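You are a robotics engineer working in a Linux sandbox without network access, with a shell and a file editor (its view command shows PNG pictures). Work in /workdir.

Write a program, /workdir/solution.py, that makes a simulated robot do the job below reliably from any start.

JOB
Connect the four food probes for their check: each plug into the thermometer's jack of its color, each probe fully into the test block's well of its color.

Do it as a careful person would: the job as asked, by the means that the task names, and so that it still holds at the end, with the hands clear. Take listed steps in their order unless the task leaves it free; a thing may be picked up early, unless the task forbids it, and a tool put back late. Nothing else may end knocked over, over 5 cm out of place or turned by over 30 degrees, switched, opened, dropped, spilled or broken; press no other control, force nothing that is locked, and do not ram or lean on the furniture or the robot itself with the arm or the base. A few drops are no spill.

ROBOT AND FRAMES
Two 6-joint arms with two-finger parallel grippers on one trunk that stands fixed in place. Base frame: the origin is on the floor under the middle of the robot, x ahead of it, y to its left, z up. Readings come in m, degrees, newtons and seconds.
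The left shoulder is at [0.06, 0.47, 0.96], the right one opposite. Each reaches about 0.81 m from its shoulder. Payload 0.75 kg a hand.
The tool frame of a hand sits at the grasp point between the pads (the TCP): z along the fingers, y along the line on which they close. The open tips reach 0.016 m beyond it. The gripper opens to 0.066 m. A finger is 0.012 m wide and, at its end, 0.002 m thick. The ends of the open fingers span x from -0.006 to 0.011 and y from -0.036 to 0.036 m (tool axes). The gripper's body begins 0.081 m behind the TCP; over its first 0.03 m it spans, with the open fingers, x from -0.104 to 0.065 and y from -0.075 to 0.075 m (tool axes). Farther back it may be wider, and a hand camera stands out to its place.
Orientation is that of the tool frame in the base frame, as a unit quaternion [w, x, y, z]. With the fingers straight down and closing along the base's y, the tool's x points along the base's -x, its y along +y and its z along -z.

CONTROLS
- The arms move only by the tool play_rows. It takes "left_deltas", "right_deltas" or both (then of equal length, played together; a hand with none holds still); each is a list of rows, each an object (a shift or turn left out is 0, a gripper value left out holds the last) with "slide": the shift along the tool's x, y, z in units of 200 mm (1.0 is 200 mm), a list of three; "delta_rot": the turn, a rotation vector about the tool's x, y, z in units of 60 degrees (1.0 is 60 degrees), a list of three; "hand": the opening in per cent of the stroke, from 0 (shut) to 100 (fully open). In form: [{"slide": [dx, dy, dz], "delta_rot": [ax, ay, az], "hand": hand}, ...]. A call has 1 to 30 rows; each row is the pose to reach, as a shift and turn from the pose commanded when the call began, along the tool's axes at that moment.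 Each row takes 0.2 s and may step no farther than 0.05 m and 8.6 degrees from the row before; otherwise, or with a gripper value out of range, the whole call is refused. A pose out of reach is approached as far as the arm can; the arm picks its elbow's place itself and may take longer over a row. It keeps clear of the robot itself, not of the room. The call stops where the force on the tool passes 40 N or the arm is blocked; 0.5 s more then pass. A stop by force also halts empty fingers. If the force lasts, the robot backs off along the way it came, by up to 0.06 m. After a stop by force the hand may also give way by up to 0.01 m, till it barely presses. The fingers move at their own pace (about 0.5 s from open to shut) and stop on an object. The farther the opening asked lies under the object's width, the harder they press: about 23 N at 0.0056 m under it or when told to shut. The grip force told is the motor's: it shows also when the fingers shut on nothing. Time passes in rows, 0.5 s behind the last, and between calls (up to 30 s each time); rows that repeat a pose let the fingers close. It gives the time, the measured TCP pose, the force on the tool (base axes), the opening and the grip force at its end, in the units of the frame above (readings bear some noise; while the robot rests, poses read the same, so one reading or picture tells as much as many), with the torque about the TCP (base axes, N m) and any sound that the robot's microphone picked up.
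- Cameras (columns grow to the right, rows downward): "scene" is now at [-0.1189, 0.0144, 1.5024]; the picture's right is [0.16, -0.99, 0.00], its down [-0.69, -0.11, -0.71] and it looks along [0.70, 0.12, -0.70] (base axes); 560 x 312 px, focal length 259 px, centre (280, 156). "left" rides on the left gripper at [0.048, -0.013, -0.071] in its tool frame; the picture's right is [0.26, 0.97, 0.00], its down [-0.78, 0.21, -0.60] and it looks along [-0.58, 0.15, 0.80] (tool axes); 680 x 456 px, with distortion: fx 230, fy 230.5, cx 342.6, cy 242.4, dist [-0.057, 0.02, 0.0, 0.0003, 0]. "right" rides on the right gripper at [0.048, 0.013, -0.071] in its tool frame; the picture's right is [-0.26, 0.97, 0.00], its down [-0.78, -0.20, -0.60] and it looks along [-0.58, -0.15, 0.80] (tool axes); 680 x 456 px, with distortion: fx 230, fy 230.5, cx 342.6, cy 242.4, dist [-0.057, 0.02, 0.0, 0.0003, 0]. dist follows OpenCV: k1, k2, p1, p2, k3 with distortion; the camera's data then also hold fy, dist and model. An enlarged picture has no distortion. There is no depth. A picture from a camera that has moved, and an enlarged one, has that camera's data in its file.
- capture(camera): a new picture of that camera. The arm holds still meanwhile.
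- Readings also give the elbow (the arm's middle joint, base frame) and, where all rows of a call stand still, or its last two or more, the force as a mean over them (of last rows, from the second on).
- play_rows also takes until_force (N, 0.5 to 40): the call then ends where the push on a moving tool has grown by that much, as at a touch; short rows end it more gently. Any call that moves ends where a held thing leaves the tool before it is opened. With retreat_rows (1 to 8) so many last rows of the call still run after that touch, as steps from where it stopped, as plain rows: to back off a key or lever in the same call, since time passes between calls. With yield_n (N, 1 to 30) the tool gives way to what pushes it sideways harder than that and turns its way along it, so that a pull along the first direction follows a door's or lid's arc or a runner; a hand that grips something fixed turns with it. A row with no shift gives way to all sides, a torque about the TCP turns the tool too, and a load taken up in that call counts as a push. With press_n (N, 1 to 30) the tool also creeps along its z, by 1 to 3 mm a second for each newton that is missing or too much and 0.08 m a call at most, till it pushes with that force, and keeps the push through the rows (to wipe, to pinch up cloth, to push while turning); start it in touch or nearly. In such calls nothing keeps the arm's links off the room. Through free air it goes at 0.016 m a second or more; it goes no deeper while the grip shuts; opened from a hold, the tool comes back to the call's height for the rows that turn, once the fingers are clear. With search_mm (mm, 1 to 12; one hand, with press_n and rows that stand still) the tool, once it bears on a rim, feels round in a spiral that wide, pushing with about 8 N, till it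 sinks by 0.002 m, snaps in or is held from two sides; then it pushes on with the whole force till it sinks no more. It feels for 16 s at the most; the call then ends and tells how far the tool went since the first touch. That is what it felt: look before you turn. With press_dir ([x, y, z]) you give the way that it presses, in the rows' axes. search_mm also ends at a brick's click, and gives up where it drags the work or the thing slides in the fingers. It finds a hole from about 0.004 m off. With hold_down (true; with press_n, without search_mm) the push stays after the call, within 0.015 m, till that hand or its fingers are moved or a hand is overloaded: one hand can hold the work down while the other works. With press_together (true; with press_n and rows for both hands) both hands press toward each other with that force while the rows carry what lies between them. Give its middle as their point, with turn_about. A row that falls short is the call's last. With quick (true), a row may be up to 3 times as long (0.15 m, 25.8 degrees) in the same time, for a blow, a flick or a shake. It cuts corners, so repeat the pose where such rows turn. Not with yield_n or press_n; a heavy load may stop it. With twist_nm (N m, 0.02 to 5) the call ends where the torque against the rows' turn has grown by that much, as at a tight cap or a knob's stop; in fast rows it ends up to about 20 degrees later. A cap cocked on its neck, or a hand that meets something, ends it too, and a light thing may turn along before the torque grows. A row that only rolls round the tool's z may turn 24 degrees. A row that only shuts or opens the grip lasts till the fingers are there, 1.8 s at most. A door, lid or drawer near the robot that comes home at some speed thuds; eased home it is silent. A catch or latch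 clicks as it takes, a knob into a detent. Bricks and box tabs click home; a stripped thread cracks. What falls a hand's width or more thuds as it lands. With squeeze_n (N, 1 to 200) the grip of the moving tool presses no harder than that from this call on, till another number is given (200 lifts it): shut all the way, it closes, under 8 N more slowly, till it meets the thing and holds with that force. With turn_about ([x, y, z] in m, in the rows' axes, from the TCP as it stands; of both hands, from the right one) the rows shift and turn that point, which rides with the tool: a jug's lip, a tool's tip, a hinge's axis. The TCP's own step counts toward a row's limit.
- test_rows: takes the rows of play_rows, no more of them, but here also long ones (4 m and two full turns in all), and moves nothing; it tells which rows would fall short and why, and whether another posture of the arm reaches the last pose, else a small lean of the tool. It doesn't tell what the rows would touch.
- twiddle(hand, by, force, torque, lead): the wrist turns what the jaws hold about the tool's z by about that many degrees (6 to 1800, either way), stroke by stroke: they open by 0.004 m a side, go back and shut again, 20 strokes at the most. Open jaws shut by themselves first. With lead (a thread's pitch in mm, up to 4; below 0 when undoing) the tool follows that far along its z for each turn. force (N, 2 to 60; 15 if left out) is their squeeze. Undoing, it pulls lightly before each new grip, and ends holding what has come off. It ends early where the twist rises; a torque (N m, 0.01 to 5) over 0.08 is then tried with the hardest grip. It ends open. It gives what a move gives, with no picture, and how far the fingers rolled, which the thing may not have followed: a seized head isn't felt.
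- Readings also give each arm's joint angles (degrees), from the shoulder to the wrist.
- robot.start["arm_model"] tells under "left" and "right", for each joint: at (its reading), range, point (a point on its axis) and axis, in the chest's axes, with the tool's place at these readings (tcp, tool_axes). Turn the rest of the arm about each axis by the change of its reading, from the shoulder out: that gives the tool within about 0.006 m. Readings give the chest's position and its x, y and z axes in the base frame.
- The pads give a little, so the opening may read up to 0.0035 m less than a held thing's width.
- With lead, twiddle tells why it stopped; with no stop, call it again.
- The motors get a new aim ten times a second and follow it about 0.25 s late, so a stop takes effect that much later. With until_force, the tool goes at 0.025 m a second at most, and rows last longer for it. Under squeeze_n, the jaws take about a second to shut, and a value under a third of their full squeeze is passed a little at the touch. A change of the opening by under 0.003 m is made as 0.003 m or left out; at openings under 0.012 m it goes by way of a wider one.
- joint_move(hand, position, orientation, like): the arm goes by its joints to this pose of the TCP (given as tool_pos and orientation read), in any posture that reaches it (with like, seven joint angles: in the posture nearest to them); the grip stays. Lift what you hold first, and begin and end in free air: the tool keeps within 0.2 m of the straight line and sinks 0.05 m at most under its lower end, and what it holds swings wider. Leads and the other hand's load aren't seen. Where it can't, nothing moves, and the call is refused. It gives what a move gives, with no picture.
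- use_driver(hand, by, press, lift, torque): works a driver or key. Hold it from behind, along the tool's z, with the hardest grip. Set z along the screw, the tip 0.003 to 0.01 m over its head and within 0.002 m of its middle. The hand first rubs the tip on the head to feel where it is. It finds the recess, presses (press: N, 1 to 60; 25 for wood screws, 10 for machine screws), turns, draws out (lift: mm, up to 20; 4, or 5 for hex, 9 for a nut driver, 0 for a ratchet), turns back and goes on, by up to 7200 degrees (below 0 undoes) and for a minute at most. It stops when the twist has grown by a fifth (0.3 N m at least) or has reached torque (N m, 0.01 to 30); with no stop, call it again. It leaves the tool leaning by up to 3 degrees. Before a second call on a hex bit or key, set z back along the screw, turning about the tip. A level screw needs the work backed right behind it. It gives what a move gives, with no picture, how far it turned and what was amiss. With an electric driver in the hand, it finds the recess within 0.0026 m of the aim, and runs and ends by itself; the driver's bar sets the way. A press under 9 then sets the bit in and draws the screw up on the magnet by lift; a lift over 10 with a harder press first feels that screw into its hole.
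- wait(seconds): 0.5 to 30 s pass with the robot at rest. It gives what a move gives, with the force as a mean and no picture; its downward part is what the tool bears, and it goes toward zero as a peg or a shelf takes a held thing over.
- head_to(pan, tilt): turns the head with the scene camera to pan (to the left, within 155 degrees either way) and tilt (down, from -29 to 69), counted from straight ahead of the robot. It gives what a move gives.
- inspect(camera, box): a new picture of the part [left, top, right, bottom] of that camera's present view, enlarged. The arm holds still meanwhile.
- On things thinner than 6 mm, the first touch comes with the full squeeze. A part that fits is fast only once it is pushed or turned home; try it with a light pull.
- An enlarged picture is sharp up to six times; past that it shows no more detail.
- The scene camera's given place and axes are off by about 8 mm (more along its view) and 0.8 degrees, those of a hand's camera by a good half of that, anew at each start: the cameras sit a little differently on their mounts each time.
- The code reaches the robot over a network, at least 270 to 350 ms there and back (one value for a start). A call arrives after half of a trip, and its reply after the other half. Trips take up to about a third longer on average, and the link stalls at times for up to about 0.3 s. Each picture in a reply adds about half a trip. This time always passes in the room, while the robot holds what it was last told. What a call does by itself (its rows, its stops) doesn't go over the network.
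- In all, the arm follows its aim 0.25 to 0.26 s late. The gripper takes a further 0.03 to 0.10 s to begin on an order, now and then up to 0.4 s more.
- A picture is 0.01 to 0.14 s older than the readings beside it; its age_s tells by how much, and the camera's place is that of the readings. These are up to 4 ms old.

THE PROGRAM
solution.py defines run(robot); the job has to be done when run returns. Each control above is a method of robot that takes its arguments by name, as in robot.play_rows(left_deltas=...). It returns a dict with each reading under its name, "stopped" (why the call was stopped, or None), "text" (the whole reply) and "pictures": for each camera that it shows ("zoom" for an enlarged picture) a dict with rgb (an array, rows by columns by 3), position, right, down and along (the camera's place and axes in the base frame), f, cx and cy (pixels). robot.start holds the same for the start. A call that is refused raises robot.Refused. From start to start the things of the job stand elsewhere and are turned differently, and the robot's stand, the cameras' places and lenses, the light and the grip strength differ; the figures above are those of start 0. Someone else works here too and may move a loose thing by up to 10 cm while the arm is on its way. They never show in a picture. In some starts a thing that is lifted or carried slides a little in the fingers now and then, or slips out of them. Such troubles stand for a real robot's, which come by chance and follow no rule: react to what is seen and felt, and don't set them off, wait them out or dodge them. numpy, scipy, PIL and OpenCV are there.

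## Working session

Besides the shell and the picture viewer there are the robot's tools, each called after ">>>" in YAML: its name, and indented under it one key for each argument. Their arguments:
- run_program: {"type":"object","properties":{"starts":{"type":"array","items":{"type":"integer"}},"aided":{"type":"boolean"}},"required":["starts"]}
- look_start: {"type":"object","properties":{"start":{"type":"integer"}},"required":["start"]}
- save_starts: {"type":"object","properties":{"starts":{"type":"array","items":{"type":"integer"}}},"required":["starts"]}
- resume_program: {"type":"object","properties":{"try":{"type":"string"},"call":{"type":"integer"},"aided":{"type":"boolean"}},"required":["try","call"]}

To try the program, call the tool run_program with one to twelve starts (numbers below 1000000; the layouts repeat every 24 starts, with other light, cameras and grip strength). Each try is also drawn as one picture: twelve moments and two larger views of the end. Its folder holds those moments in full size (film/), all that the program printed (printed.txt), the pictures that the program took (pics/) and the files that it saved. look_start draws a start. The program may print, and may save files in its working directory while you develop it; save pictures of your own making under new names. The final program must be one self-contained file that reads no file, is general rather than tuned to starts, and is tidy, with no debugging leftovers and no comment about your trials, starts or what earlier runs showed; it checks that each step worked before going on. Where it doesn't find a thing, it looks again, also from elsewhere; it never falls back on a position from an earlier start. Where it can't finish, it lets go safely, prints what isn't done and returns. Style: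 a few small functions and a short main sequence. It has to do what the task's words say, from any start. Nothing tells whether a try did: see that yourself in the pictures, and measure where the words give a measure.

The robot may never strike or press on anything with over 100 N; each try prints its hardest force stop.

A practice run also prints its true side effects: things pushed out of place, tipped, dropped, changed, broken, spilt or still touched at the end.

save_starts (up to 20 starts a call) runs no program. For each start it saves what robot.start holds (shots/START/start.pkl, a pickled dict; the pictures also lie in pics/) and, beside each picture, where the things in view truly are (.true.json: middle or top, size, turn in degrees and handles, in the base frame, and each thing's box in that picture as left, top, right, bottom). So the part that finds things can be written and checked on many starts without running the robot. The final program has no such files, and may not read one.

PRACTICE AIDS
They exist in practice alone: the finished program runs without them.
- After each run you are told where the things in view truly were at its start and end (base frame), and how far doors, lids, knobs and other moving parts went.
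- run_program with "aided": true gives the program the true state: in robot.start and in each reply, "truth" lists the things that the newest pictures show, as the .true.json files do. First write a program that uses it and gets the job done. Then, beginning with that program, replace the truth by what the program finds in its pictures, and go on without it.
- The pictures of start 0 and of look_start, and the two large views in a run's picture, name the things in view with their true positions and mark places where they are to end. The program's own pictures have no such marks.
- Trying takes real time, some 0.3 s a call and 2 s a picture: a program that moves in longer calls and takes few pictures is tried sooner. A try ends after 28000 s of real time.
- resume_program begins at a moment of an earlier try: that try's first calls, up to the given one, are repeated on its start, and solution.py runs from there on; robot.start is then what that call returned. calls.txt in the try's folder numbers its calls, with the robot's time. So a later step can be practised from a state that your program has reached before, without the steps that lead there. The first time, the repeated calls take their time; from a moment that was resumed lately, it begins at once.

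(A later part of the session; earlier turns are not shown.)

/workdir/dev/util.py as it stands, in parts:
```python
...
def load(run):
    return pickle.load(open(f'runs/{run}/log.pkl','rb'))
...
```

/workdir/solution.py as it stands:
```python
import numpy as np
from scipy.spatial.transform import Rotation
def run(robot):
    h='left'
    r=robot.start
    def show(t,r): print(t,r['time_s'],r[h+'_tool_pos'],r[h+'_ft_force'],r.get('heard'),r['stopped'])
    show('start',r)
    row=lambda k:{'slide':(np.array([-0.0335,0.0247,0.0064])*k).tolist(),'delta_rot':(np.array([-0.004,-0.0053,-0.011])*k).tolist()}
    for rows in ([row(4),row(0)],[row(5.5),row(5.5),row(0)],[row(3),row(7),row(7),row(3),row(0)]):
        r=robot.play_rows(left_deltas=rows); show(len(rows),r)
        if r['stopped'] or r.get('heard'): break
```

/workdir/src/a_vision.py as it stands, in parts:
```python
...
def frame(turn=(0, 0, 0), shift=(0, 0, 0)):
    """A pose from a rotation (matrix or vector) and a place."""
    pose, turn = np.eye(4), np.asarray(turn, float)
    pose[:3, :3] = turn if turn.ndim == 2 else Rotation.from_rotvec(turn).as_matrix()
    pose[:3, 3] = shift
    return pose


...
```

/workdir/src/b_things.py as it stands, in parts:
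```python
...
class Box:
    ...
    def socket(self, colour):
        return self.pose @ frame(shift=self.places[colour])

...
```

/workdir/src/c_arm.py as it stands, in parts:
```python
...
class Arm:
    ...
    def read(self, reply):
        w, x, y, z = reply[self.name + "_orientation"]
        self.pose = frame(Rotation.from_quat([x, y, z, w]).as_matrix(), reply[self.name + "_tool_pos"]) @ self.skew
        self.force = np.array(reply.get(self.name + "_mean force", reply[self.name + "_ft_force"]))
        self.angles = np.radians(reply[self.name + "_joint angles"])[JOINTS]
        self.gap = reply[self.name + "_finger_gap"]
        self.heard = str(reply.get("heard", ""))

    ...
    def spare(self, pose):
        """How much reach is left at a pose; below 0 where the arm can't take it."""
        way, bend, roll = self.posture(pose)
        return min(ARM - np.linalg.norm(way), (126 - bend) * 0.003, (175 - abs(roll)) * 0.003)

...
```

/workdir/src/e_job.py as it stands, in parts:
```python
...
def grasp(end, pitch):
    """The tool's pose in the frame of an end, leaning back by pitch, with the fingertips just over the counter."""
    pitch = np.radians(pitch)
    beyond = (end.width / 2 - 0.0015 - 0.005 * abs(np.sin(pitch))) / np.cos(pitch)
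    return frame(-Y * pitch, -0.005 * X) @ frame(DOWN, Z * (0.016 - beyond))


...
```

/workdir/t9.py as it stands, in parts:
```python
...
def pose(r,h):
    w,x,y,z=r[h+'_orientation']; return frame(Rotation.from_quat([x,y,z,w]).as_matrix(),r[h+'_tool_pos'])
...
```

View /workdir/pics/a.png

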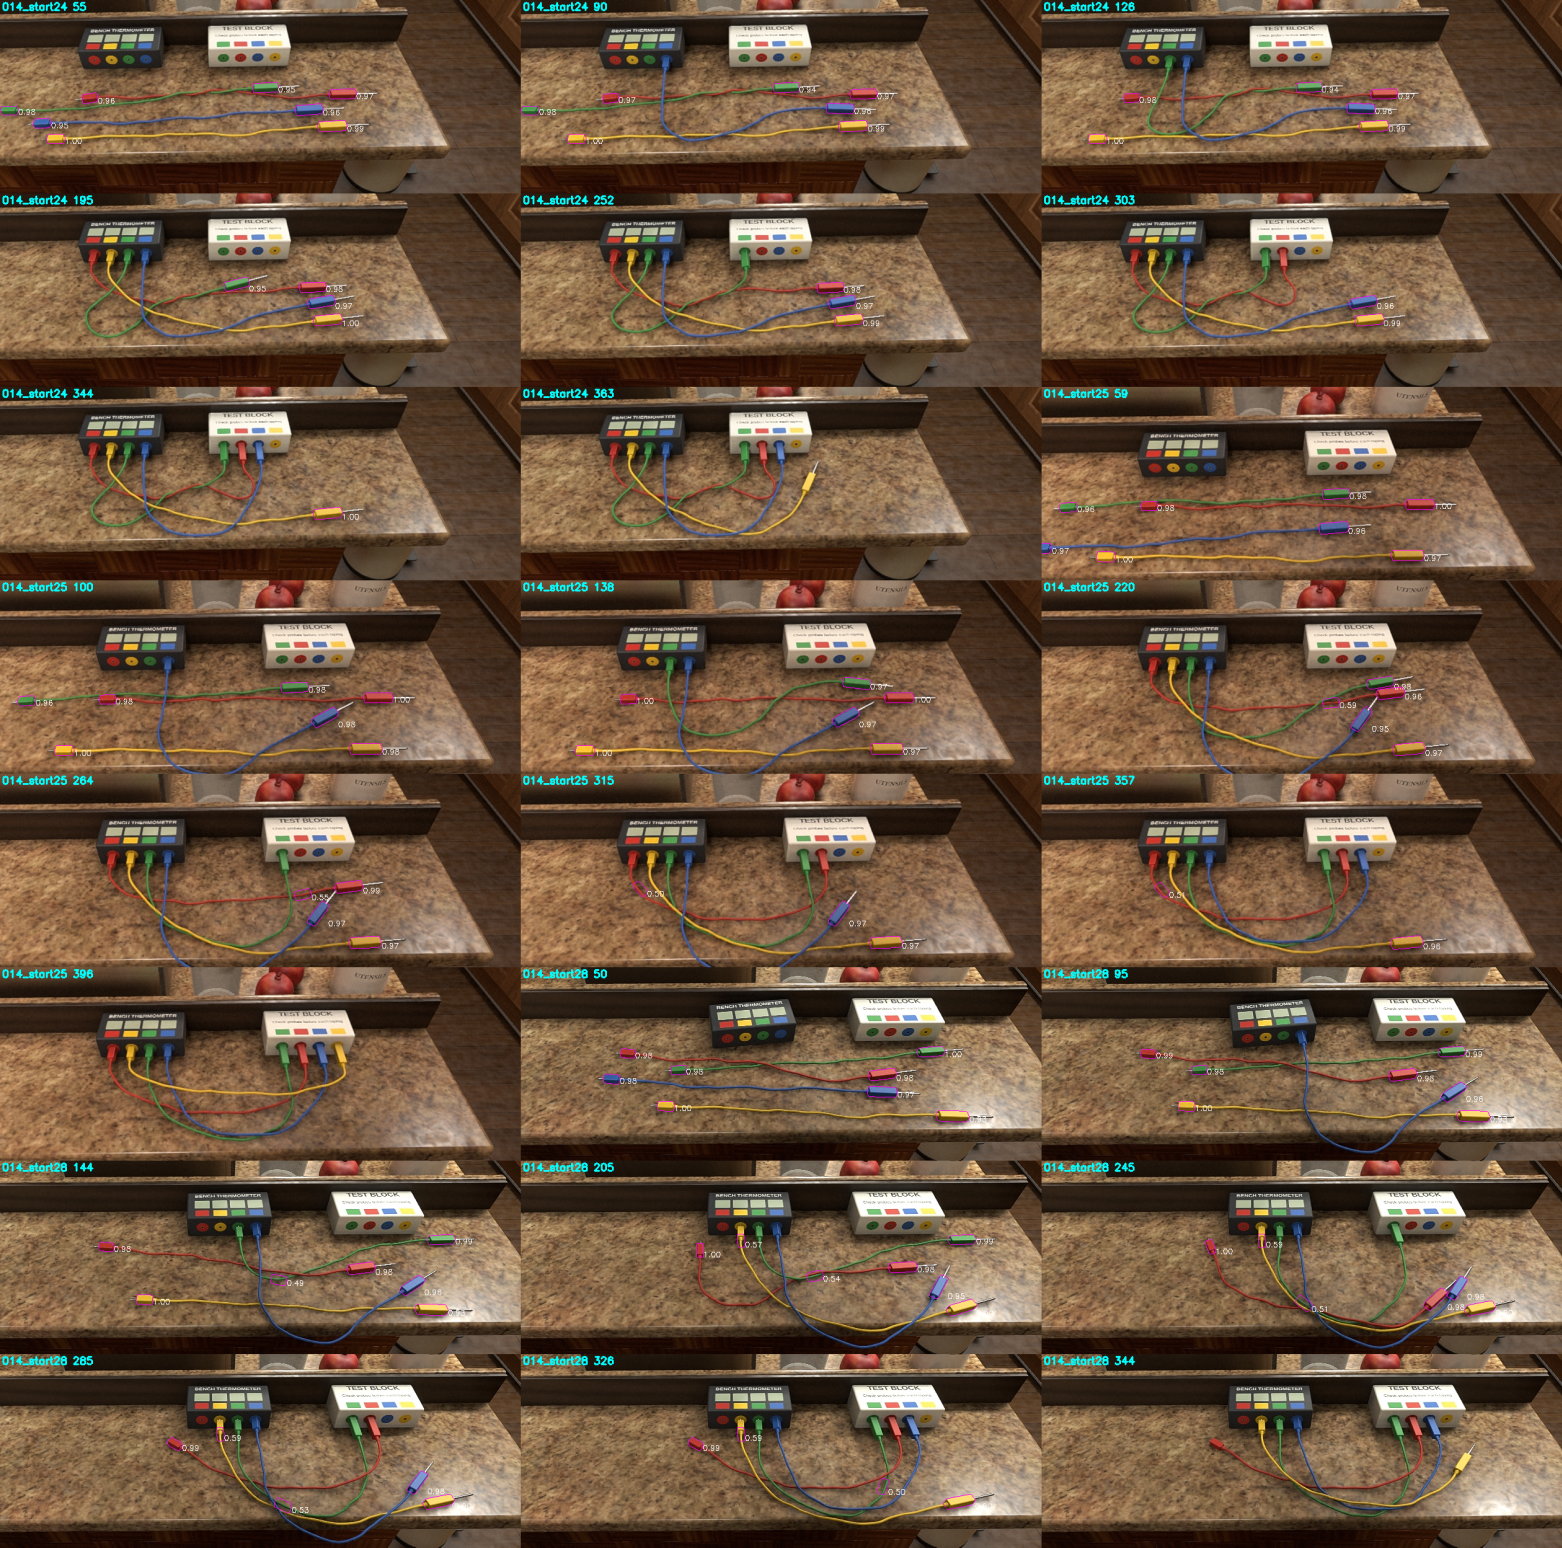

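```bash
cd /workdir && cat > t10.py <<'EOF'
exec(open('dev/lib.py').read())
ORD={'plug':('red','yellow','green','blue'),'probe':('green','red','blue','yellow')}
class R: pass
for s in range(24):
    r=R(); r.start=pickle.load(open(f'shots/{s}/start.pkl','rb')); arms=[Arm(r,n) for n in ('left','right')]
    T={t['name']:t for t in json.load(open(f'shots/{s}/pics/000_scene.true.json'))['things']}
    px=[t['centre'][0] for n,t in T.items() if n=='measuring jug']
    ledge=px[0]-.112 if px else [x for x in (.513,.563,.613) if x>max(T[b]['centre'][0] for b in('bench thermometer','test block'))+.04][0]
    out=[]
    for kind,b in (('plug','bench thermometer'),('probe','test block')):
        box=Box(ORD[kind],frame(shift=[ledge-.078,T[b]['centre'][1],.94]))
        for col in ORD[kind]:
            if col+' '+kind not in T: out.append('     ?     '); continue
            e=End(kind,col); c=np.array(T[e.name]['centre']); sg=1 if kind=='plug' else -1
            e.pose=frame(Z*sg*np.pi/2,c-Y*sg*(e.pin-.008)/2); opts=[]
            for a in arms:
                for p in range(0,40,3):
                    g=grasp(e,p); sp=a.spare(e.pose@g)
                    for ro in range(-50,51,5):
                        s2=a.spare(box.socket(col)@frame(X*np.radians(ro))@e.home@g)
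                        opts.append((abs(ro)+3*max(abs(ro)-20,0)+abs(p-12)+5000*(max(.016-sp,0)+max(.024-s2,0)),a.name[0],p,ro,min(sp,s2)))
            o=min(opts); out.append('%s%3d/%3d%s'%(o[1],o[2],o[3],'   ' if o[4]>.016 else '!%2d'%(o[4]*1e3)))
    print('%2d'%s,'%.3f'%(ledge-.078),' |'.join(out))
EOF
python3 t10.py
```

```text
 0 0.485 l 12/  0    |l 12/  0    |l 12/  0    |l 12/  0    |r 15/  5    |r 12/  0    |r 12/  0    |r 12/  0   
 1 0.435 l 12/  0    |l 12/  0    |l 12/  0    |l 12/  0    |r 12/  0    |r 12/  0    |r 12/  0    |r 12/  0   
 2 0.435 l 12/  0    |l 12/  0    |l 12/  0    |l 12/ -5    |r 12/  0    |r 12/  0    |r 12/  0    |r 12/  0   
 3 0.435 l 12/  0    |l 12/  0    |l 12/  0    |l 12/  0    |r 12/  0    |r 12/  0    |r 12/  0    |r 12/  0   
 4 0.435 l 15/  0    |r 18/  0    |r 24/  0    |l 33/-20    |r 12/  0    |r 12/  0    |r 12/  0    |r 12/  0   
 5 0.535 l  0/-25    |l 15/-15    |l 21/-20    |l 33/-20    |r 12/  0    |r 12/  0    |r 12/  0    |r 12/  0   
 6 0.485 l 12/  0    |l 12/  0    |l 12/  0    |l 12/  0    |r 12/  0    |r 12/  0    |r 12/  0    |r 12/  0   
 7 0.485 l 12/  0    |l 12/  0    |l 12/  0    |l 15/ -5    |r 12/  0    |r 12/  0    |r 12/  0    |r 12/  0   
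 8 0.435 l 12/  0    |l 12/  0    |l 12/  0    |l 12/  0    |r 12/  0    |r 12/  0    |r 12/  0    |r 12/  0   
 9 0.485 l 12/  0    |l 15/  0    |l 24/  0    |l 12/-20    |r 12/  0    |r 12/  0    |r 12/  0    |r 12/  0   
10 0.485 l 12/  0    |l 12/  0    |l 15/ -5    |l 15/-15    |r 12/  0    |r 12/  0    |r 12/  0    |r 12/  0   
11 0.435 l 12/  0    |l 12/  0    |l 12/  0    |l 12/  0    |r 12/  0    |r 12/  0    |r 12/  0    |r 12/  0   
12 0.485 l 12/  0    |l 12/  0    |l 12/ -5    |l 12/-15    |r 12/  0    |r 12/  0    |r 12/  0    |r 12/  0   
13 0.485 r 18/ 15    |r 24/  0    |l 18/-25    |r 27/  0    |r 12/  0    |r 12/  0    |r 12/  0    |r 12/  0   
14 0.485 l 12/  0    |l 12/  0    |l 12/  0    |l 12/-10    |r 12/  0    |r 12/  0    |r 12/  0    |r 12/  0   
15 0.485 l 12/  0    |l 12/  0    |l 12/  0    |l 12/-10    |r 12/  0    |r 12/  0    |r 12/  0    |r 12/  0   
16 0.535 l  9/-20    |l 18/-20    |l  3/-45!14 |r 27/  0    |r 12/  0    |r 12/  0    |r 12/  0    |r 12/  0   
17 0.435 l 12/  0    |r 12/  5    |l 15/-15    |l 21/-20    |r 12/  0    |r 12/  0    |r 12/  0    |r 12/  0   
18 0.485 l 12/  0    |l 12/  0    |l 12/  0    |l 15/ -5    |r 12/  0    |r 12/  0    |r 12/  0    |r 12/  0   
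19 0.435 r 15/  0    |r 15/  0    |r 27/  0    |l 33/-25    |r 12/  0    |r 12/  0    |r 12/  0    |r 12/  0   
20 0.485 l 12/  0    |l 12/ -5    |l 12/-15    |l 15/-20    |r 12/  0    |r 12/  0    |r 12/  0    |r 12/  0   
21 0.435 l 12/  0    |l 12/  0    |l 12/  0    |l 12/  0    |r 12/  0    |r 12/  0    |r 12/  0    |r 12/  0   
22 0.435 l 12/  0    |r 12/  5    |l 15/-15    |l 21/-20    |r 12/  0    |r 12/  0    |r 12/  0    |r 12/  0   
23 0.435 l 12/  0    |l 12/  0    |l 12/  0    |l 12/-10    |r 12/  0    |r 12/  0    |r 12/  0    |r 12/  0   
```

```bash
cd /workdir && ls && cat build.sh && wc -l src/*.py dev/*.py && cat src/a_vision.py
```

```text
an1.py
an10.py
an11.py
an12.py
an2.py
an3.py
an4.py
an5.py
an6.py
an7.py
an8.py
an9.py
build.sh
dev
lg.py
m.py
mont.py
ov.py
pics
runs
shots
show.py
solution.py
src
start0
t1.py
t10.py
t2.py
t3.py
t4.py
t5.py
t6.py
t7.py
t8.py
t9.py
vw.py
#!/bin/bash
cd /workdir; cat src/[a-y]_*.py $1 src/z_dev.py > solution.py; python3 -c "import ast;ast.parse(open('solution.py').read())"
   243 src/a_vision.py
    96 src/b_things.py
   182 src/c_arm.py
    73 src/d_survey.py
   203 src/e_job.py
    29 src/z_dev.py
    95 dev/arm.py
    25 dev/e1.py
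    34 dev/e2.py
    32 dev/e3.py
    50 dev/e4.py
    85 dev/e5.py
    92 dev/e6.py
     6 dev/e7.py
    22 dev/e8.py
    21 dev/kin.py
    52 dev/lib.py
    56 dev/lib0.py
    54 dev/shape.py
   848 dev/sol_014.py
    25 dev/util.py
   201 dev/vis.py
  2524 total
"""Connects four food probes: each plug into the thermometer, each probe into the test block.

The head camera finds the boxes and the loose ends of the leads. A hand then takes one end,
measures with its own camera how it holds it, lines it up with its socket and pushes till it snaps.
"""
import copy
import itertools

import cv2
import numpy as np
from scipy.spatial.transform import Rotation

COLOURS = ("green", "red", "blue", "yellow")
X, Y, Z = np.eye(3)


class Trouble(Exception):
    """A step did not work."""


# Poses, as 4 x 4 matrices


def unit(v):
    return v / np.linalg.norm(v, axis=-1, keepdims=True)


def frame(turn=(0, 0, 0), shift=(0, 0, 0)):
    """A pose from a rotation (matrix or vector) and a place."""
    pose, turn = np.eye(4), np.asarray(turn, float)
    pose[:3, :3] = turn if turn.ndim == 2 else Rotation.from_rotvec(turn).as_matrix()
    pose[:3, 3] = shift
    return pose


def inv(pose):
    return frame(pose[:3, :3].T, -pose[:3, :3].T @ pose[:3, 3])


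def apply(pose, points):
    return np.asarray(points) @ pose[:3, :3].T + pose[:3, 3]


def twist(pose):
    """Shift and rotation vector of a pose."""
    return np.r_[pose[:3, 3], Rotation.from_matrix(pose[:3, :3]).as_rotvec()]


def moved(pose, shift):
    return frame(shift=shift) @ pose


def turned(pose, turn, pivot=None):
    pivot = pose[:3, 3] if pivot is None else pivot
    return frame(turn, pivot) @ moved(pose, -pivot)


def heading(pose):
    return np.arctan2(pose[1, 0], pose[0, 0])


def levelled(pose):
    return frame(Z * heading(pose), pose[:3, 3])


def turns(pose, span, step):
    """The pose, turned about the upright by up to so many degrees either way."""
    return [turned(pose, Z * np.radians(angle)) for angle in np.arange(-span, span + step / 2, step)]


def grid(*axes):
    return np.array(list(itertools.product(*axes)), float)


# Pictures


def ramp(v, low, high):
    return np.clip((v - low) / (high - low), 0, 1)


class View:
    """A picture without distortion, with its camera."""

    def __init__(self, pic):
        axes = np.c_[pic["right"], pic["down"], pic["along"]]
        self.pose = frame(Rotation.from_matrix(axes).as_matrix(), pic["position"])
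        self.f, self.centre = pic["f"], np.array([pic["cx"], pic["cy"]]) - 0.5
        rgb = np.asarray(pic["rgb"], np.float32)
        self.rgb = cv2.GaussianBlur(rgb, (0, 0), 0.8)
        self.light = cv2.GaussianBlur((rgb / 255) ** 1.6, (0, 0), 0.8)
        self.size = np.array(rgb.shape[1::-1])
        self.clear = np.ones(rgb.shape[:2], np.float32)
        self.masks = {}

    @property
    def eye(self):
        return self.pose[:3, 3]

    def project(self, points):
        q = apply(inv(self.pose), points)
        return self.centre + self.f * q[..., :2] / np.maximum(q[..., 2:], 1e-3)

    def at_height(self, pixels, height):
        """Where the rays of these pixels meet a level plane."""
        flat = (np.asarray(pixels) - self.centre) / self.f
        rays = np.concatenate([flat, np.ones_like(flat[..., :1])], -1) @ self.pose[:3, :3].T
        return self.eye + rays * (height - self.eye[2]) / rays[..., 2:]

    def without(self, solids):
        """The same view, blind where these convex solids stand in it."""
        view = copy.copy(self)
        view.clear = self.clear.copy()
        for corners in solids:
            hull = cv2.convexHull(self.project(corners).clip(-3e4, 3e4).round().astype(np.int32))
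            cv2.fillConvexPoly(view.clear, hull, 0)
        return view

    def mask(self, what):
        """How much each pixel looks like one of the colours, any of them, or a dark thing, from 0 to 1."""
        if what not in self.masks:
            r, g, b = np.moveaxis(self.rgb, -1, 0)
            top = self.rgb.max(-1) + 12
            self.masks[what] = {
                "red": lambda: ramp((r - g - 1.5 * np.abs(g - b)) / top, 0.15, 0.35),
                "yellow": lambda: ramp((np.minimum(r, g) - b - 2 * np.maximum(g - r, 0)) / top, 0.29, 0.41),
                "green": lambda: ramp((g - np.maximum(r, b)) / top, 0.05, 0.2),
                "blue": lambda: ramp((b - 0.5 * (r + g)) / top, 0.1, 0.28),
                "any": lambda: np.max([self.mask(colour) for colour in COLOURS], 0),
                "dark": lambda: 1 - ramp(np.log(top), np.log(40), np.log(160)),
            }[what]().astype(np.float32)
        return self.masks[what]

    def sample(self, image, pixels):
        """The image's values at a table of pixels; 0 outside it."""
        pixels = np.asarray(pixels, np.float32)
        return cv2.remap(image, pixels[..., 0], pixels[..., 1], cv2.INTER_LINEAR)

    def shows(self, what, points, hidden=0.3):
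        """How much of a colour is seen at each of these points."""
        pixels = self.project(np.reshape(points, (-1, np.shape(points)[-2], 3)))
        clear = self.sample(self.clear, pixels)
        return clear * self.sample(self.mask(what), pixels) + (1 - clear) * hidden


def seek(view, marks, guesses, span, step):
    """Slides a model from each guess to where its marks match the picture best.

    marks lists (colour, points, weight). Gives the pose and its score, 1 being a full match.
    """
    line = np.arange(-span, span + step / 2, step)
    shifts, best, top = grid(line, line, [0])[:, None], None, -np.inf
    for guess in guesses:
        score = sum(weight * view.shows(what, apply(guess, points) + shifts).mean(1) for what, points, weight in marks)
        if score.max() > top:
            best, top = moved(guess, shifts[score.argmax(), 0]), score.max()
    return best, top


def find_edges(view, pixels, normals, what, reach):
    """For each outline point, how far along its normal the colour ends, and how plainly."""
    steps = np.arange(-reach - 4, reach + 5)
    lines = pixels[:, None] + normals[:, None] * steps[:, None]
    rgb, inside, clear = (view.sample(image, lines) for image in (view.light, view.mask(what), view.clear))
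    slope = np.linalg.norm(rgb[:, 5:-3] - rgb[:, 3:-5], axis=-1) / (rgb.max((1, 2))[:, None] + 0.02)
    drop = np.maximum(inside[:, :-8] + inside[:, 1:-7] - inside[:, 7:-1] - inside[:, 8:], 0) / 2
    drop *= clear[:, :-8] * clear[:, 8:]
    score = slope * drop * np.exp(-0.7 * (steps[4:-4] / reach) ** 2)
    best, row = score.argmax(1).clip(1, 2 * reach - 1), np.arange(len(score))
    a, b, c = (slope[row, best + i] for i in (-1, 0, 1))
    fine = np.clip((c - a) / (2 * np.maximum(2 * b - a - c, 1e-6)), -0.7, 0.7)
    return best - reach + fine, ramp(drop[row, best], 0.05, 0.4) * ramp(b, 0.01, 0.06), clear[:, reach + 4]


def fit_once(view, outline, guess, spread, reaches):
    pose = guess
    for reach in reaches:
        camera, found = inv(pose) @ view.pose, []
        for what, points, outs in outline(camera[:3, 3]):
            if len(points):
                normals = outs @ camera[:3, :2]
                gain = view.f / ((points - camera[:3, 3]) @ camera[:3, 2]) / np.linalg.norm(normals, axis=1)
                edges = find_edges(view, view.project(apply(pose, points)), unit(normals), what, reach)
                found.append((gain[:, None] * np.c_[outs, np.cross(points, outs)], *edges))
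        rows, gaps, plain, in_sight = (np.concatenate(column) for column in zip(*found))
        step, off = np.zeros(6), twist(inv(guess) @ pose)
        for scale in (0.6, 0.4, 0.3, 0.22, 0.22):
            w = plain / (1 + ((gaps - rows @ step) / (scale * reach + 0.2)) ** 2) ** 2 / (1 + 0.3 * reach) ** 2
            step = np.linalg.solve((rows.T * w) @ rows + np.diag(spread ** -2), (rows.T * w) @ gaps - off / spread ** 2)
        pose = pose @ frame(step[3:], step[:3])
    hits = np.sum((plain > 0.3) / (1 + ((gaps - rows @ step) / 1.5) ** 4))
    return pose, hits / max(in_sight.sum(), 60), hits


def fit(view, outline, guesses, shift, turn, reaches=(20, 12, 7, 4, 3, 3)):
    """Moves a model from each guess till its outline lies on the picture's edges.

    outline(eye) lists (colour, points, outward normals) in the model's frame; shift and turn say how
    unsure the guesses are. Gives the best pose and the share of the outline in sight that was found.
    """
    spread = np.r_[np.ones(3) * shift, np.ones(3) * turn]
    return max((fit_once(view, outline, guess, spread, reaches) for guess in guesses), key=lambda one: one[2])[:2]


def along_sight(view, pose, depths):
    return [moved(pose, unit(pose[:3, 3] - view.eye) * depth) for depth in depths]


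def rim_outline(corners, eye, step, closed=True):
    """Points along a chain of corners, with the outward normals as seen from the eye."""
    a, b = (corners, np.roll(corners, -1, 0)) if closed else (corners[:-1], corners[1:])
    counts = np.maximum(np.linalg.norm(b - a, axis=1) // step, 1).astype(int)
    share = np.concatenate([0.07 + 0.86 * (np.arange(n) + 0.5) / n for n in counts])[:, None]
    a, b = np.repeat(a, counts, 0), np.repeat(b, counts, 0)
    points = a + share * (b - a)
    outs = unit(np.cross(b - a, points - eye))
    return points, outs * np.sign(np.sum(outs * (points - corners.mean(0)), 1))[:, None]


def bar_outline(half, radius, eye, step=0.0007):
    """The same for the silhouette of a bar with rounded edges."""
    half, points, outs = np.subtract(half, radius), [], []
    for signs in grid(*[(-1, 0, 1)] * 3):
        if np.all(signs):
            p = signs * half
            across, a = unit(np.cross(p - eye, X)), np.arange(0, 2 * np.pi, 0.15)[:, None]
            out = np.cos(a) * across + np.sin(a) * np.cross(unit(p - eye), across)
        elif np.count_nonzero(signs) == 2:
            along = 1 - np.abs(signs)
            p = signs * half + np.outer(np.arange(-half @ along, half @ along, step), along)
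            out = unit(np.cross(along, p - eye))
            out = out * np.sign(out @ signs)[:, None]
        else:
            continue
        rim = np.all(out * signs >= 0, 1)
        points.append((p + radius * out)[rim])
        outs.append(out[rim])
    return np.vstack(points), np.vstack(outs)


def ring(radius, n):
    a = np.arange(n) * 2 * np.pi / n
    return radius * np.c_[0 * a, np.cos(a), np.sin(a)]
```

```bash
cd /workdir && cat src/b_things.py src/c_arm.py
```

```text
# The things of the job

COUNTER = 0.91


class End:
    """A plug or probe. Its frame lies in the middle of its body, with x along the pin."""

    SIZES = {"plug": (0.028, 0.013, 0.014), "probe": (0.050, 0.014, 0.045)}
    EDGE, PIN_RADIUS = 0.00175, 0.0017

    def __init__(self, kind, colour):
        self.kind, self.colour, self.name = kind, colour, f"{colour} {kind}"
        self.length, self.width, self.pin = self.SIZES[kind]
        front, half = self.length / 2, self.width / 2
        self.tip, self.home = X * (front + self.pin), frame(shift=-X * front)
        self.body = grid((-front - 0.008, front + 0.001), *[(-half - 0.001, half + 0.001)] * 2)
        self.needle = grid((front, self.tip[0] + 0.001), *[(-0.002, 0.002)] * 2)
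        along, sides = np.linspace(-front + 0.001, front - 0.001, 8), np.linspace(-0.011, 0.011, 7)
        self.marks = [(colour, points, weight) for points, weight in (
            (grid(along, *[(0.002 - half, half - 0.002)] * 2), 0.8),
            (grid(-front - np.array([0.005, 0.009, 0.013, 0.017]), [0], [-0.001]), 0.2),
            (grid(along, (-0.016, 0.016), [0]), -0.3),
            (grid(front + np.array([0.008, 0.012, 0.016]), sides, [0]), -0.5),
            (grid(-front - np.array([0.011, 0.016]), (-0.007, 0.007), [0]), -0.2))]
        self.pose, self.seated, self.failures = None, False, 0

    def outline(self, eye):
        return [(self.colour, *bar_outline(np.array([self.length, self.width, self.width]) / 2, self.EDGE, eye))]

    def held_outline(self, eye):
        """The outline without the side that the nearer finger covers."""
        (colour, points, outs), = self.outline(eye)
        seen = outs[:, 1] * np.sign(eye[1]) < 0.6
        return [(colour, points[seen], outs[seen])]

    def pin_outline(self, eye):
        """The sides of the pin, as far as they show beyond the body."""
        across = unit(np.cross(X, self.tip - eye))
        axis = self.tip - np.outer(np.arange(0.002, self.pin, 0.0005), X)
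        outs = np.repeat([across, -across], len(axis), 0)
        points = np.vstack([axis, axis]) + self.PIN_RADIUS * outs
        height = points[:, 2] + (eye[2] - points[:, 2]) * (points[:, 0] - self.length / 2) / (points[:, 0] - eye[0])
        seen = height > self.width / 2 + 0.001
        return points[seen], outs[seen]

    def outline_before(self, socket):
        """The held outline, and the pin where it shows against the coloured disc of a socket at this pose."""
        def outline(eye):
            points, outs = self.pin_outline(eye)
            near, far = apply(inv(socket), points), apply(inv(socket), eye)
            radius = np.linalg.norm(near + (far - near) * near[:, :1] / (near[:, :1] - far[0]), axis=1)
            seen = (radius > 0.004) & (radius < 0.011) & (near[:, 0] < 0)
            return self.held_outline(eye) + [(self.colour, points[seen], -outs[seen])]
        return outline


class Box:
    """The thermometer or the test block. Its frame lies amid the row of sockets, with x into the box."""

    PITCH, DISC, HEIGHT = 0.036, 0.01204, 0.03
    LABEL = np.array([[0.00535, -0.01373], [0.02185, -0.01373], [0.02185, 0.01373], [0.00535, 0.01373]])
    LABEL = np.c_[LABEL, np.full(4, 0.02613)]
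    SPOTS = np.vstack([ring(0.008, 8), grid((0.009, 0.018), (-0.01, -0.004, 0.004, 0.01), [0.02613])])
    PLACES = np.outer(np.array([1.5, 0.5, -0.5, -1.5]) * PITCH, Y)
    GAPS = grid([0], np.arange(-2, 3) * PITCH, (-0.006, 0.006, 0.019))
    CORNERS = grid((-0.002, 0.08), (-0.087, 0.087), (-0.027, 0.028))

    def __init__(self, order, pose):
        self.places, self.pose = dict(zip(order, self.PLACES)), pose

    def socket(self, colour):
        return self.pose @ frame(shift=self.places[colour])

    def marks(self, origin=np.zeros(3)):
        return [(colour, points + at - origin, weight) for colour, at in self.places.items()
                for points, weight in ((self.SPOTS, 0.25), (ring(0.016, 8), -0.1))]

    def outline(self, origin=np.zeros(3)):
        rims = [(colour, shape + at - origin) for colour, at in self.places.items()
                for shape in (ring(self.DISC, 72), self.LABEL)]
        return lambda eye: [(colour, *rim_outline(rim, eye, 0.001)) for colour, rim in rims]


def finger_outline(gap):
    """The silhouette of the open fingertips, in the tool's frame."""
    tip = np.array([[0.0083, 0.0075, 0.001], [0.005, 0.0015, 0.016], [0.005, 0, 0.016],
                    [-0.005, 0, 0.016], [-0.0076, 0, 0.001]]) + Y * gap / 2
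    return lambda eye: [("dark", *rim_outline(tip * [1, side, 1], eye, 0.0005, closed=False)) for side in (-1, 1)]


def finger_solids(gap):
    wedge = np.vstack([grid((-0.0053, 0.0053), (-0.0002, 0.002), [0.0163]), grid((-0.02, 0.02), (0.0055, 0.035), [-0.06])])
    return [(wedge + Y * gap / 2) * [1, side, 1] for side in (-1, 1)]


# The arms

DOWN = np.diag([-1.0, 1.0, -1.0])
ARM, HAND = 0.606, 0.2
OPEN = 0.066
JOINTS, STIFFNESS = [0, 1, 3, 4, 5, 6], (80, 260, 260, 80, 160, 11)


def path(start, goal, step):
    """Poses that lead straight from start to goal."""
    shift, turn = goal[:3, 3] - start[:3, 3], twist(goal @ inv(start))[3:]
    n = int(max(1, np.ceil(np.linalg.norm(shift) / step), np.ceil(np.linalg.norm(turn) / np.radians(7.5))))
    return [moved(turned(start, turn * i / n), shift * i / n) for i in range(1, n + 1)]


class Arm:
    """One arm: its readings, the pose it was last told (aim) and its camera."""

    def __init__(self, robot, name):
        self.robot, self.name = robot, name
        self.side = 1 if name == "left" else -1
        self.shoulder = np.array([0.06, 0.47 * self.side, 0.96])
        self.skew = np.eye(4)
        self.read(robot.start)
        self.aim = self.pose
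        self.camera = View(robot.start["pictures"][name])
        self.mount = self.given_mount = inv(self.pose) @ self.camera.pose
        model = robot.start["arm_model"][name]
        self.zero, self.axes = np.radians(model["at"])[JOINTS], unit(np.array(model["axis"])[JOINTS])
        self.pivots = np.array(model["point"])[JOINTS] + robot.start["chest position"]
        self.hold = None

    def read(self, reply):
        w, x, y, z = reply[self.name + "_orientation"]
        self.pose = frame(Rotation.from_quat([x, y, z, w]).as_matrix(), reply[self.name + "_tool_pos"]) @ self.skew
        self.force = np.array(reply.get(self.name + "_mean force", reply[self.name + "_ft_force"]))
        self.angles = np.radians(reply[self.name + "_joint angles"])[JOINTS]
        self.gap = reply[self.name + "_finger_gap"]
        self.heard = str(reply.get("heard", ""))

    def set_skew(self, skew):
        """Takes the tool to be turned by this much from its reading."""
        change = inv(self.skew) @ skew
        self.pose, self.aim, self.skew = self.pose @ change, self.aim @ change, skew

    def posture(self, pose):
        """For a pose of the tool: the way from shoulder to wrist, and the wrist's bend and roll in degrees."""
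        pose = pose @ inv(self.skew)
        way = apply(pose, -HAND * Z) - self.shoulder
        length = np.linalg.norm(way)
        slope = np.arcsin(way[2] / length) - np.arccos(min(length / ARM, 1))
        forearm = (np.cos(slope) * unit(way * [1, 1, 0]) + np.sin(slope) * Z) @ pose[:3, :3]
        return way, np.degrees(np.arccos(forearm[2])), np.degrees(np.arctan2(forearm[1], -forearm[0]))

    def spare(self, pose):
        """How much reach is left at a pose; below 0 where the arm can't take it."""
        way, bend, roll = self.posture(pose)
        return min(ARM - np.linalg.norm(way), (126 - bend) * 0.003, (175 - abs(roll)) * 0.003)

    def drawn_in(self, pose, spare):
        """The pose, shifted toward the shoulder if it leaves less reach than this."""
        way = self.posture(pose)[0]
        flat = np.linalg.norm(way[:2])
        return moved(pose, way * [1, 1, 0] * min(0, np.sqrt((ARM - spare) ** 2 - way[2] ** 2) / flat - 1))

    def leaning(self, aim, force):
        """The aim at which the soft joints push with this force where they would else come to rest."""
        motion, give = np.eye(4), np.eye(4)
        for axis, pivot, angle, stiffness in zip(self.axes, self.pivots, self.angles - self.zero, STIFFNESS):
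            way, at = motion[:3, :3] @ axis, apply(motion, pivot)
            give = give @ turned(np.eye(4), way * (np.cross(way, self.pose[:3, 3] - at) @ force) / stiffness, at)
            motion = motion @ turned(np.eye(4), axis * angle, pivot)
        return give @ aim

    def play(self, poses, gap=None):
        for first in range(0, len(poses), 30):
            rows, start = [], self.aim @ inv(self.skew)
            for pose in poses[first:first + 30]:
                self.aim = self.drawn_in(pose, 0.002)
                step = twist(inv(start) @ self.aim @ inv(self.skew))
                rows.append({"slide": (step[:3] / 0.2).tolist(), "delta_rot": (np.degrees(step[3:]) / 60).tolist()})
                if gap is not None:
                    rows[-1]["hand"] = float(100 * gap / OPEN)
            reply = self.robot.play_rows(**{self.name + "_deltas": rows})
            self.read(reply)
            if reply["stopped"]:
                self.aim = self.pose
                raise Trouble(reply["stopped"])

    def go(self, *goals, step=0.035, gap=None):
        legs = zip((self.aim, *goals), goals)
        self.play([pose for start, goal in legs for pose in path(start, goal, step)], gap)

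    def travel(self, goal, gap=None):
        """A long move, which turns the wrist the way round that its joint allows."""
        via = []
        if abs(self.posture(self.aim)[2] - self.posture(goal)[2]) > 160:
            middle = (self.aim[:3, 3] + goal[:3, 3]) / 2
            out = middle - self.shoulder
            via = [turned(frame(DOWN, middle), Z * np.arctan2(out[1], out[0]))]
        self.go(*via, self.drawn_in(goal, 0.008), gap=gap)

    @property
    def lag(self):
        return self.aim @ inv(self.pose)

    def settle(self, goal, within):
        """Goes to a pose and makes up for the joints' lag, unless the tool comes to bear on something."""
        for _ in range(4):
            self.go(self.lag @ goal, step=0.008)
            say("settle", mm(inv(goal) @ self.pose), self.force)  # DEV
            if np.all(np.abs((inv(goal) @ self.pose)[:3, 3]) < within) or self.force[2] > 8:
                return

    def close_in(self, aim, way):
        """Comes up to an aim along a fixed way, so that the joints lag as they did the last time."""
        back = moved(aim, -0.028 * way)
        self.play(path(self.aim, back, 0.02) + [back] + path(back, aim, 0.006))

    def set_gap(self, gap):
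        self.play([self.aim] * 3, gap)

    def park(self):
        spot = frame(DOWN, [0.25, 0.52 * self.side, 1.15])
        if np.abs(self.aim - spot).max() > 1e-3:
            self.travel(spot)

    def look(self, points, margin):
        """An enlarged picture of the hand's camera that shows these points."""
        camera = self.camera
        camera.pose = self.pose @ self.mount
        pixels = np.clip(camera.project(points), 0, camera.size)
        half = camera.size / 2 * np.clip(np.max((np.ptp(pixels, axis=0) + 2 * margin) / camera.size), 1 / 6, 1)
        middle = np.clip((pixels.max(0) + pixels.min(0)) / 2, half, camera.size - half)
        box = np.r_[middle - half, middle + half].round().tolist()
        view = View(self.robot.inspect(camera=self.name, box=box)["pictures"]["zoom"])
        self.pose = view.pose @ inv(self.given_mount) @ self.skew
        view.pose = self.pose @ self.mount
        return view

    def fingers(self):
        return [apply(self.pose, solid) for solid in finger_solids(self.gap)]

    def find_fingertips(self):
        """Learns where the camera truly sits, from the open fingertips. Tells whether it saw them."""
        view = self.look(apply(self.pose, grid([0], (-0.035, 0.035), [0.014])), 45)
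        view.pose, outline = self.mount, finger_outline(self.gap)
        marks = [("dark", points - side * 0.0007 * outs, side)
                 for _, points, outs in outline(view.eye) for side in (-1, 1)]
        guesses = [frame(shift=unit(0.016 * Z - view.eye) * depth) for depth in np.arange(-0.012, 0.013, 0.003)]
        pose, share = fit(view, outline, [seek(view, marks, guesses, 0.018, 0.0008)[0]], 0.005, 0.001, (10, 6, 4, 3, 3))
        note("fingers", view, outline, pose, share=share)  # DEV
        if share > 0.6:
            self.mount = inv(pose) @ self.mount
        return share > 0.6


class Push:
    """A straight push in steps, which starts from where the arm rests."""

    def __init__(self, arm, way):
        self.arm, self.way = arm, way
        self.aim, self.start, self.idle = arm.aim, arm.pose[:3, 3], arm.force
        self.gone, self.load, self.lean, self.snapped = 0, 0, 0, False

    def on(self, distance, force, step):
        """Pushes on till it has gone that far, is held up against that force or hears a snap."""
        arm = self.arm
        while self.gone < distance and max(self.load, self.lean - 6) < force and not self.snapped:
            arm.go(arm.leaning(moved(self.aim, self.way * (self.gone + step)), self.way * self.lean), step=0.008)
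            before, self.gone = self.gone, (arm.pose[:3, 3] - self.start) @ self.way
            self.load = max((self.idle - arm.force) @ self.way, 0)
            self.lean = self.load if self.gone - before > step / 3 else self.lean + 2.5
            self.snapped = "snap" in arm.heard
            say("push", np.round((arm.pose[:3, 3] - self.start) * 1e3, 1), arm.force - self.idle, round(self.lean, 1), arm.heard, round(arm.spare(arm.aim), 3))  # DEV

    def ease(self):
        """Stays where it has got to, without pushing."""
        self.arm.go(moved(self.aim, self.arm.pose[:3, 3] - self.start - 0.002 * self.way), step=0.01)
        say("ease", np.round((self.arm.pose[:3, 3] - self.start) * 1e3, 1), self.arm.force - self.idle)  # DEV
```

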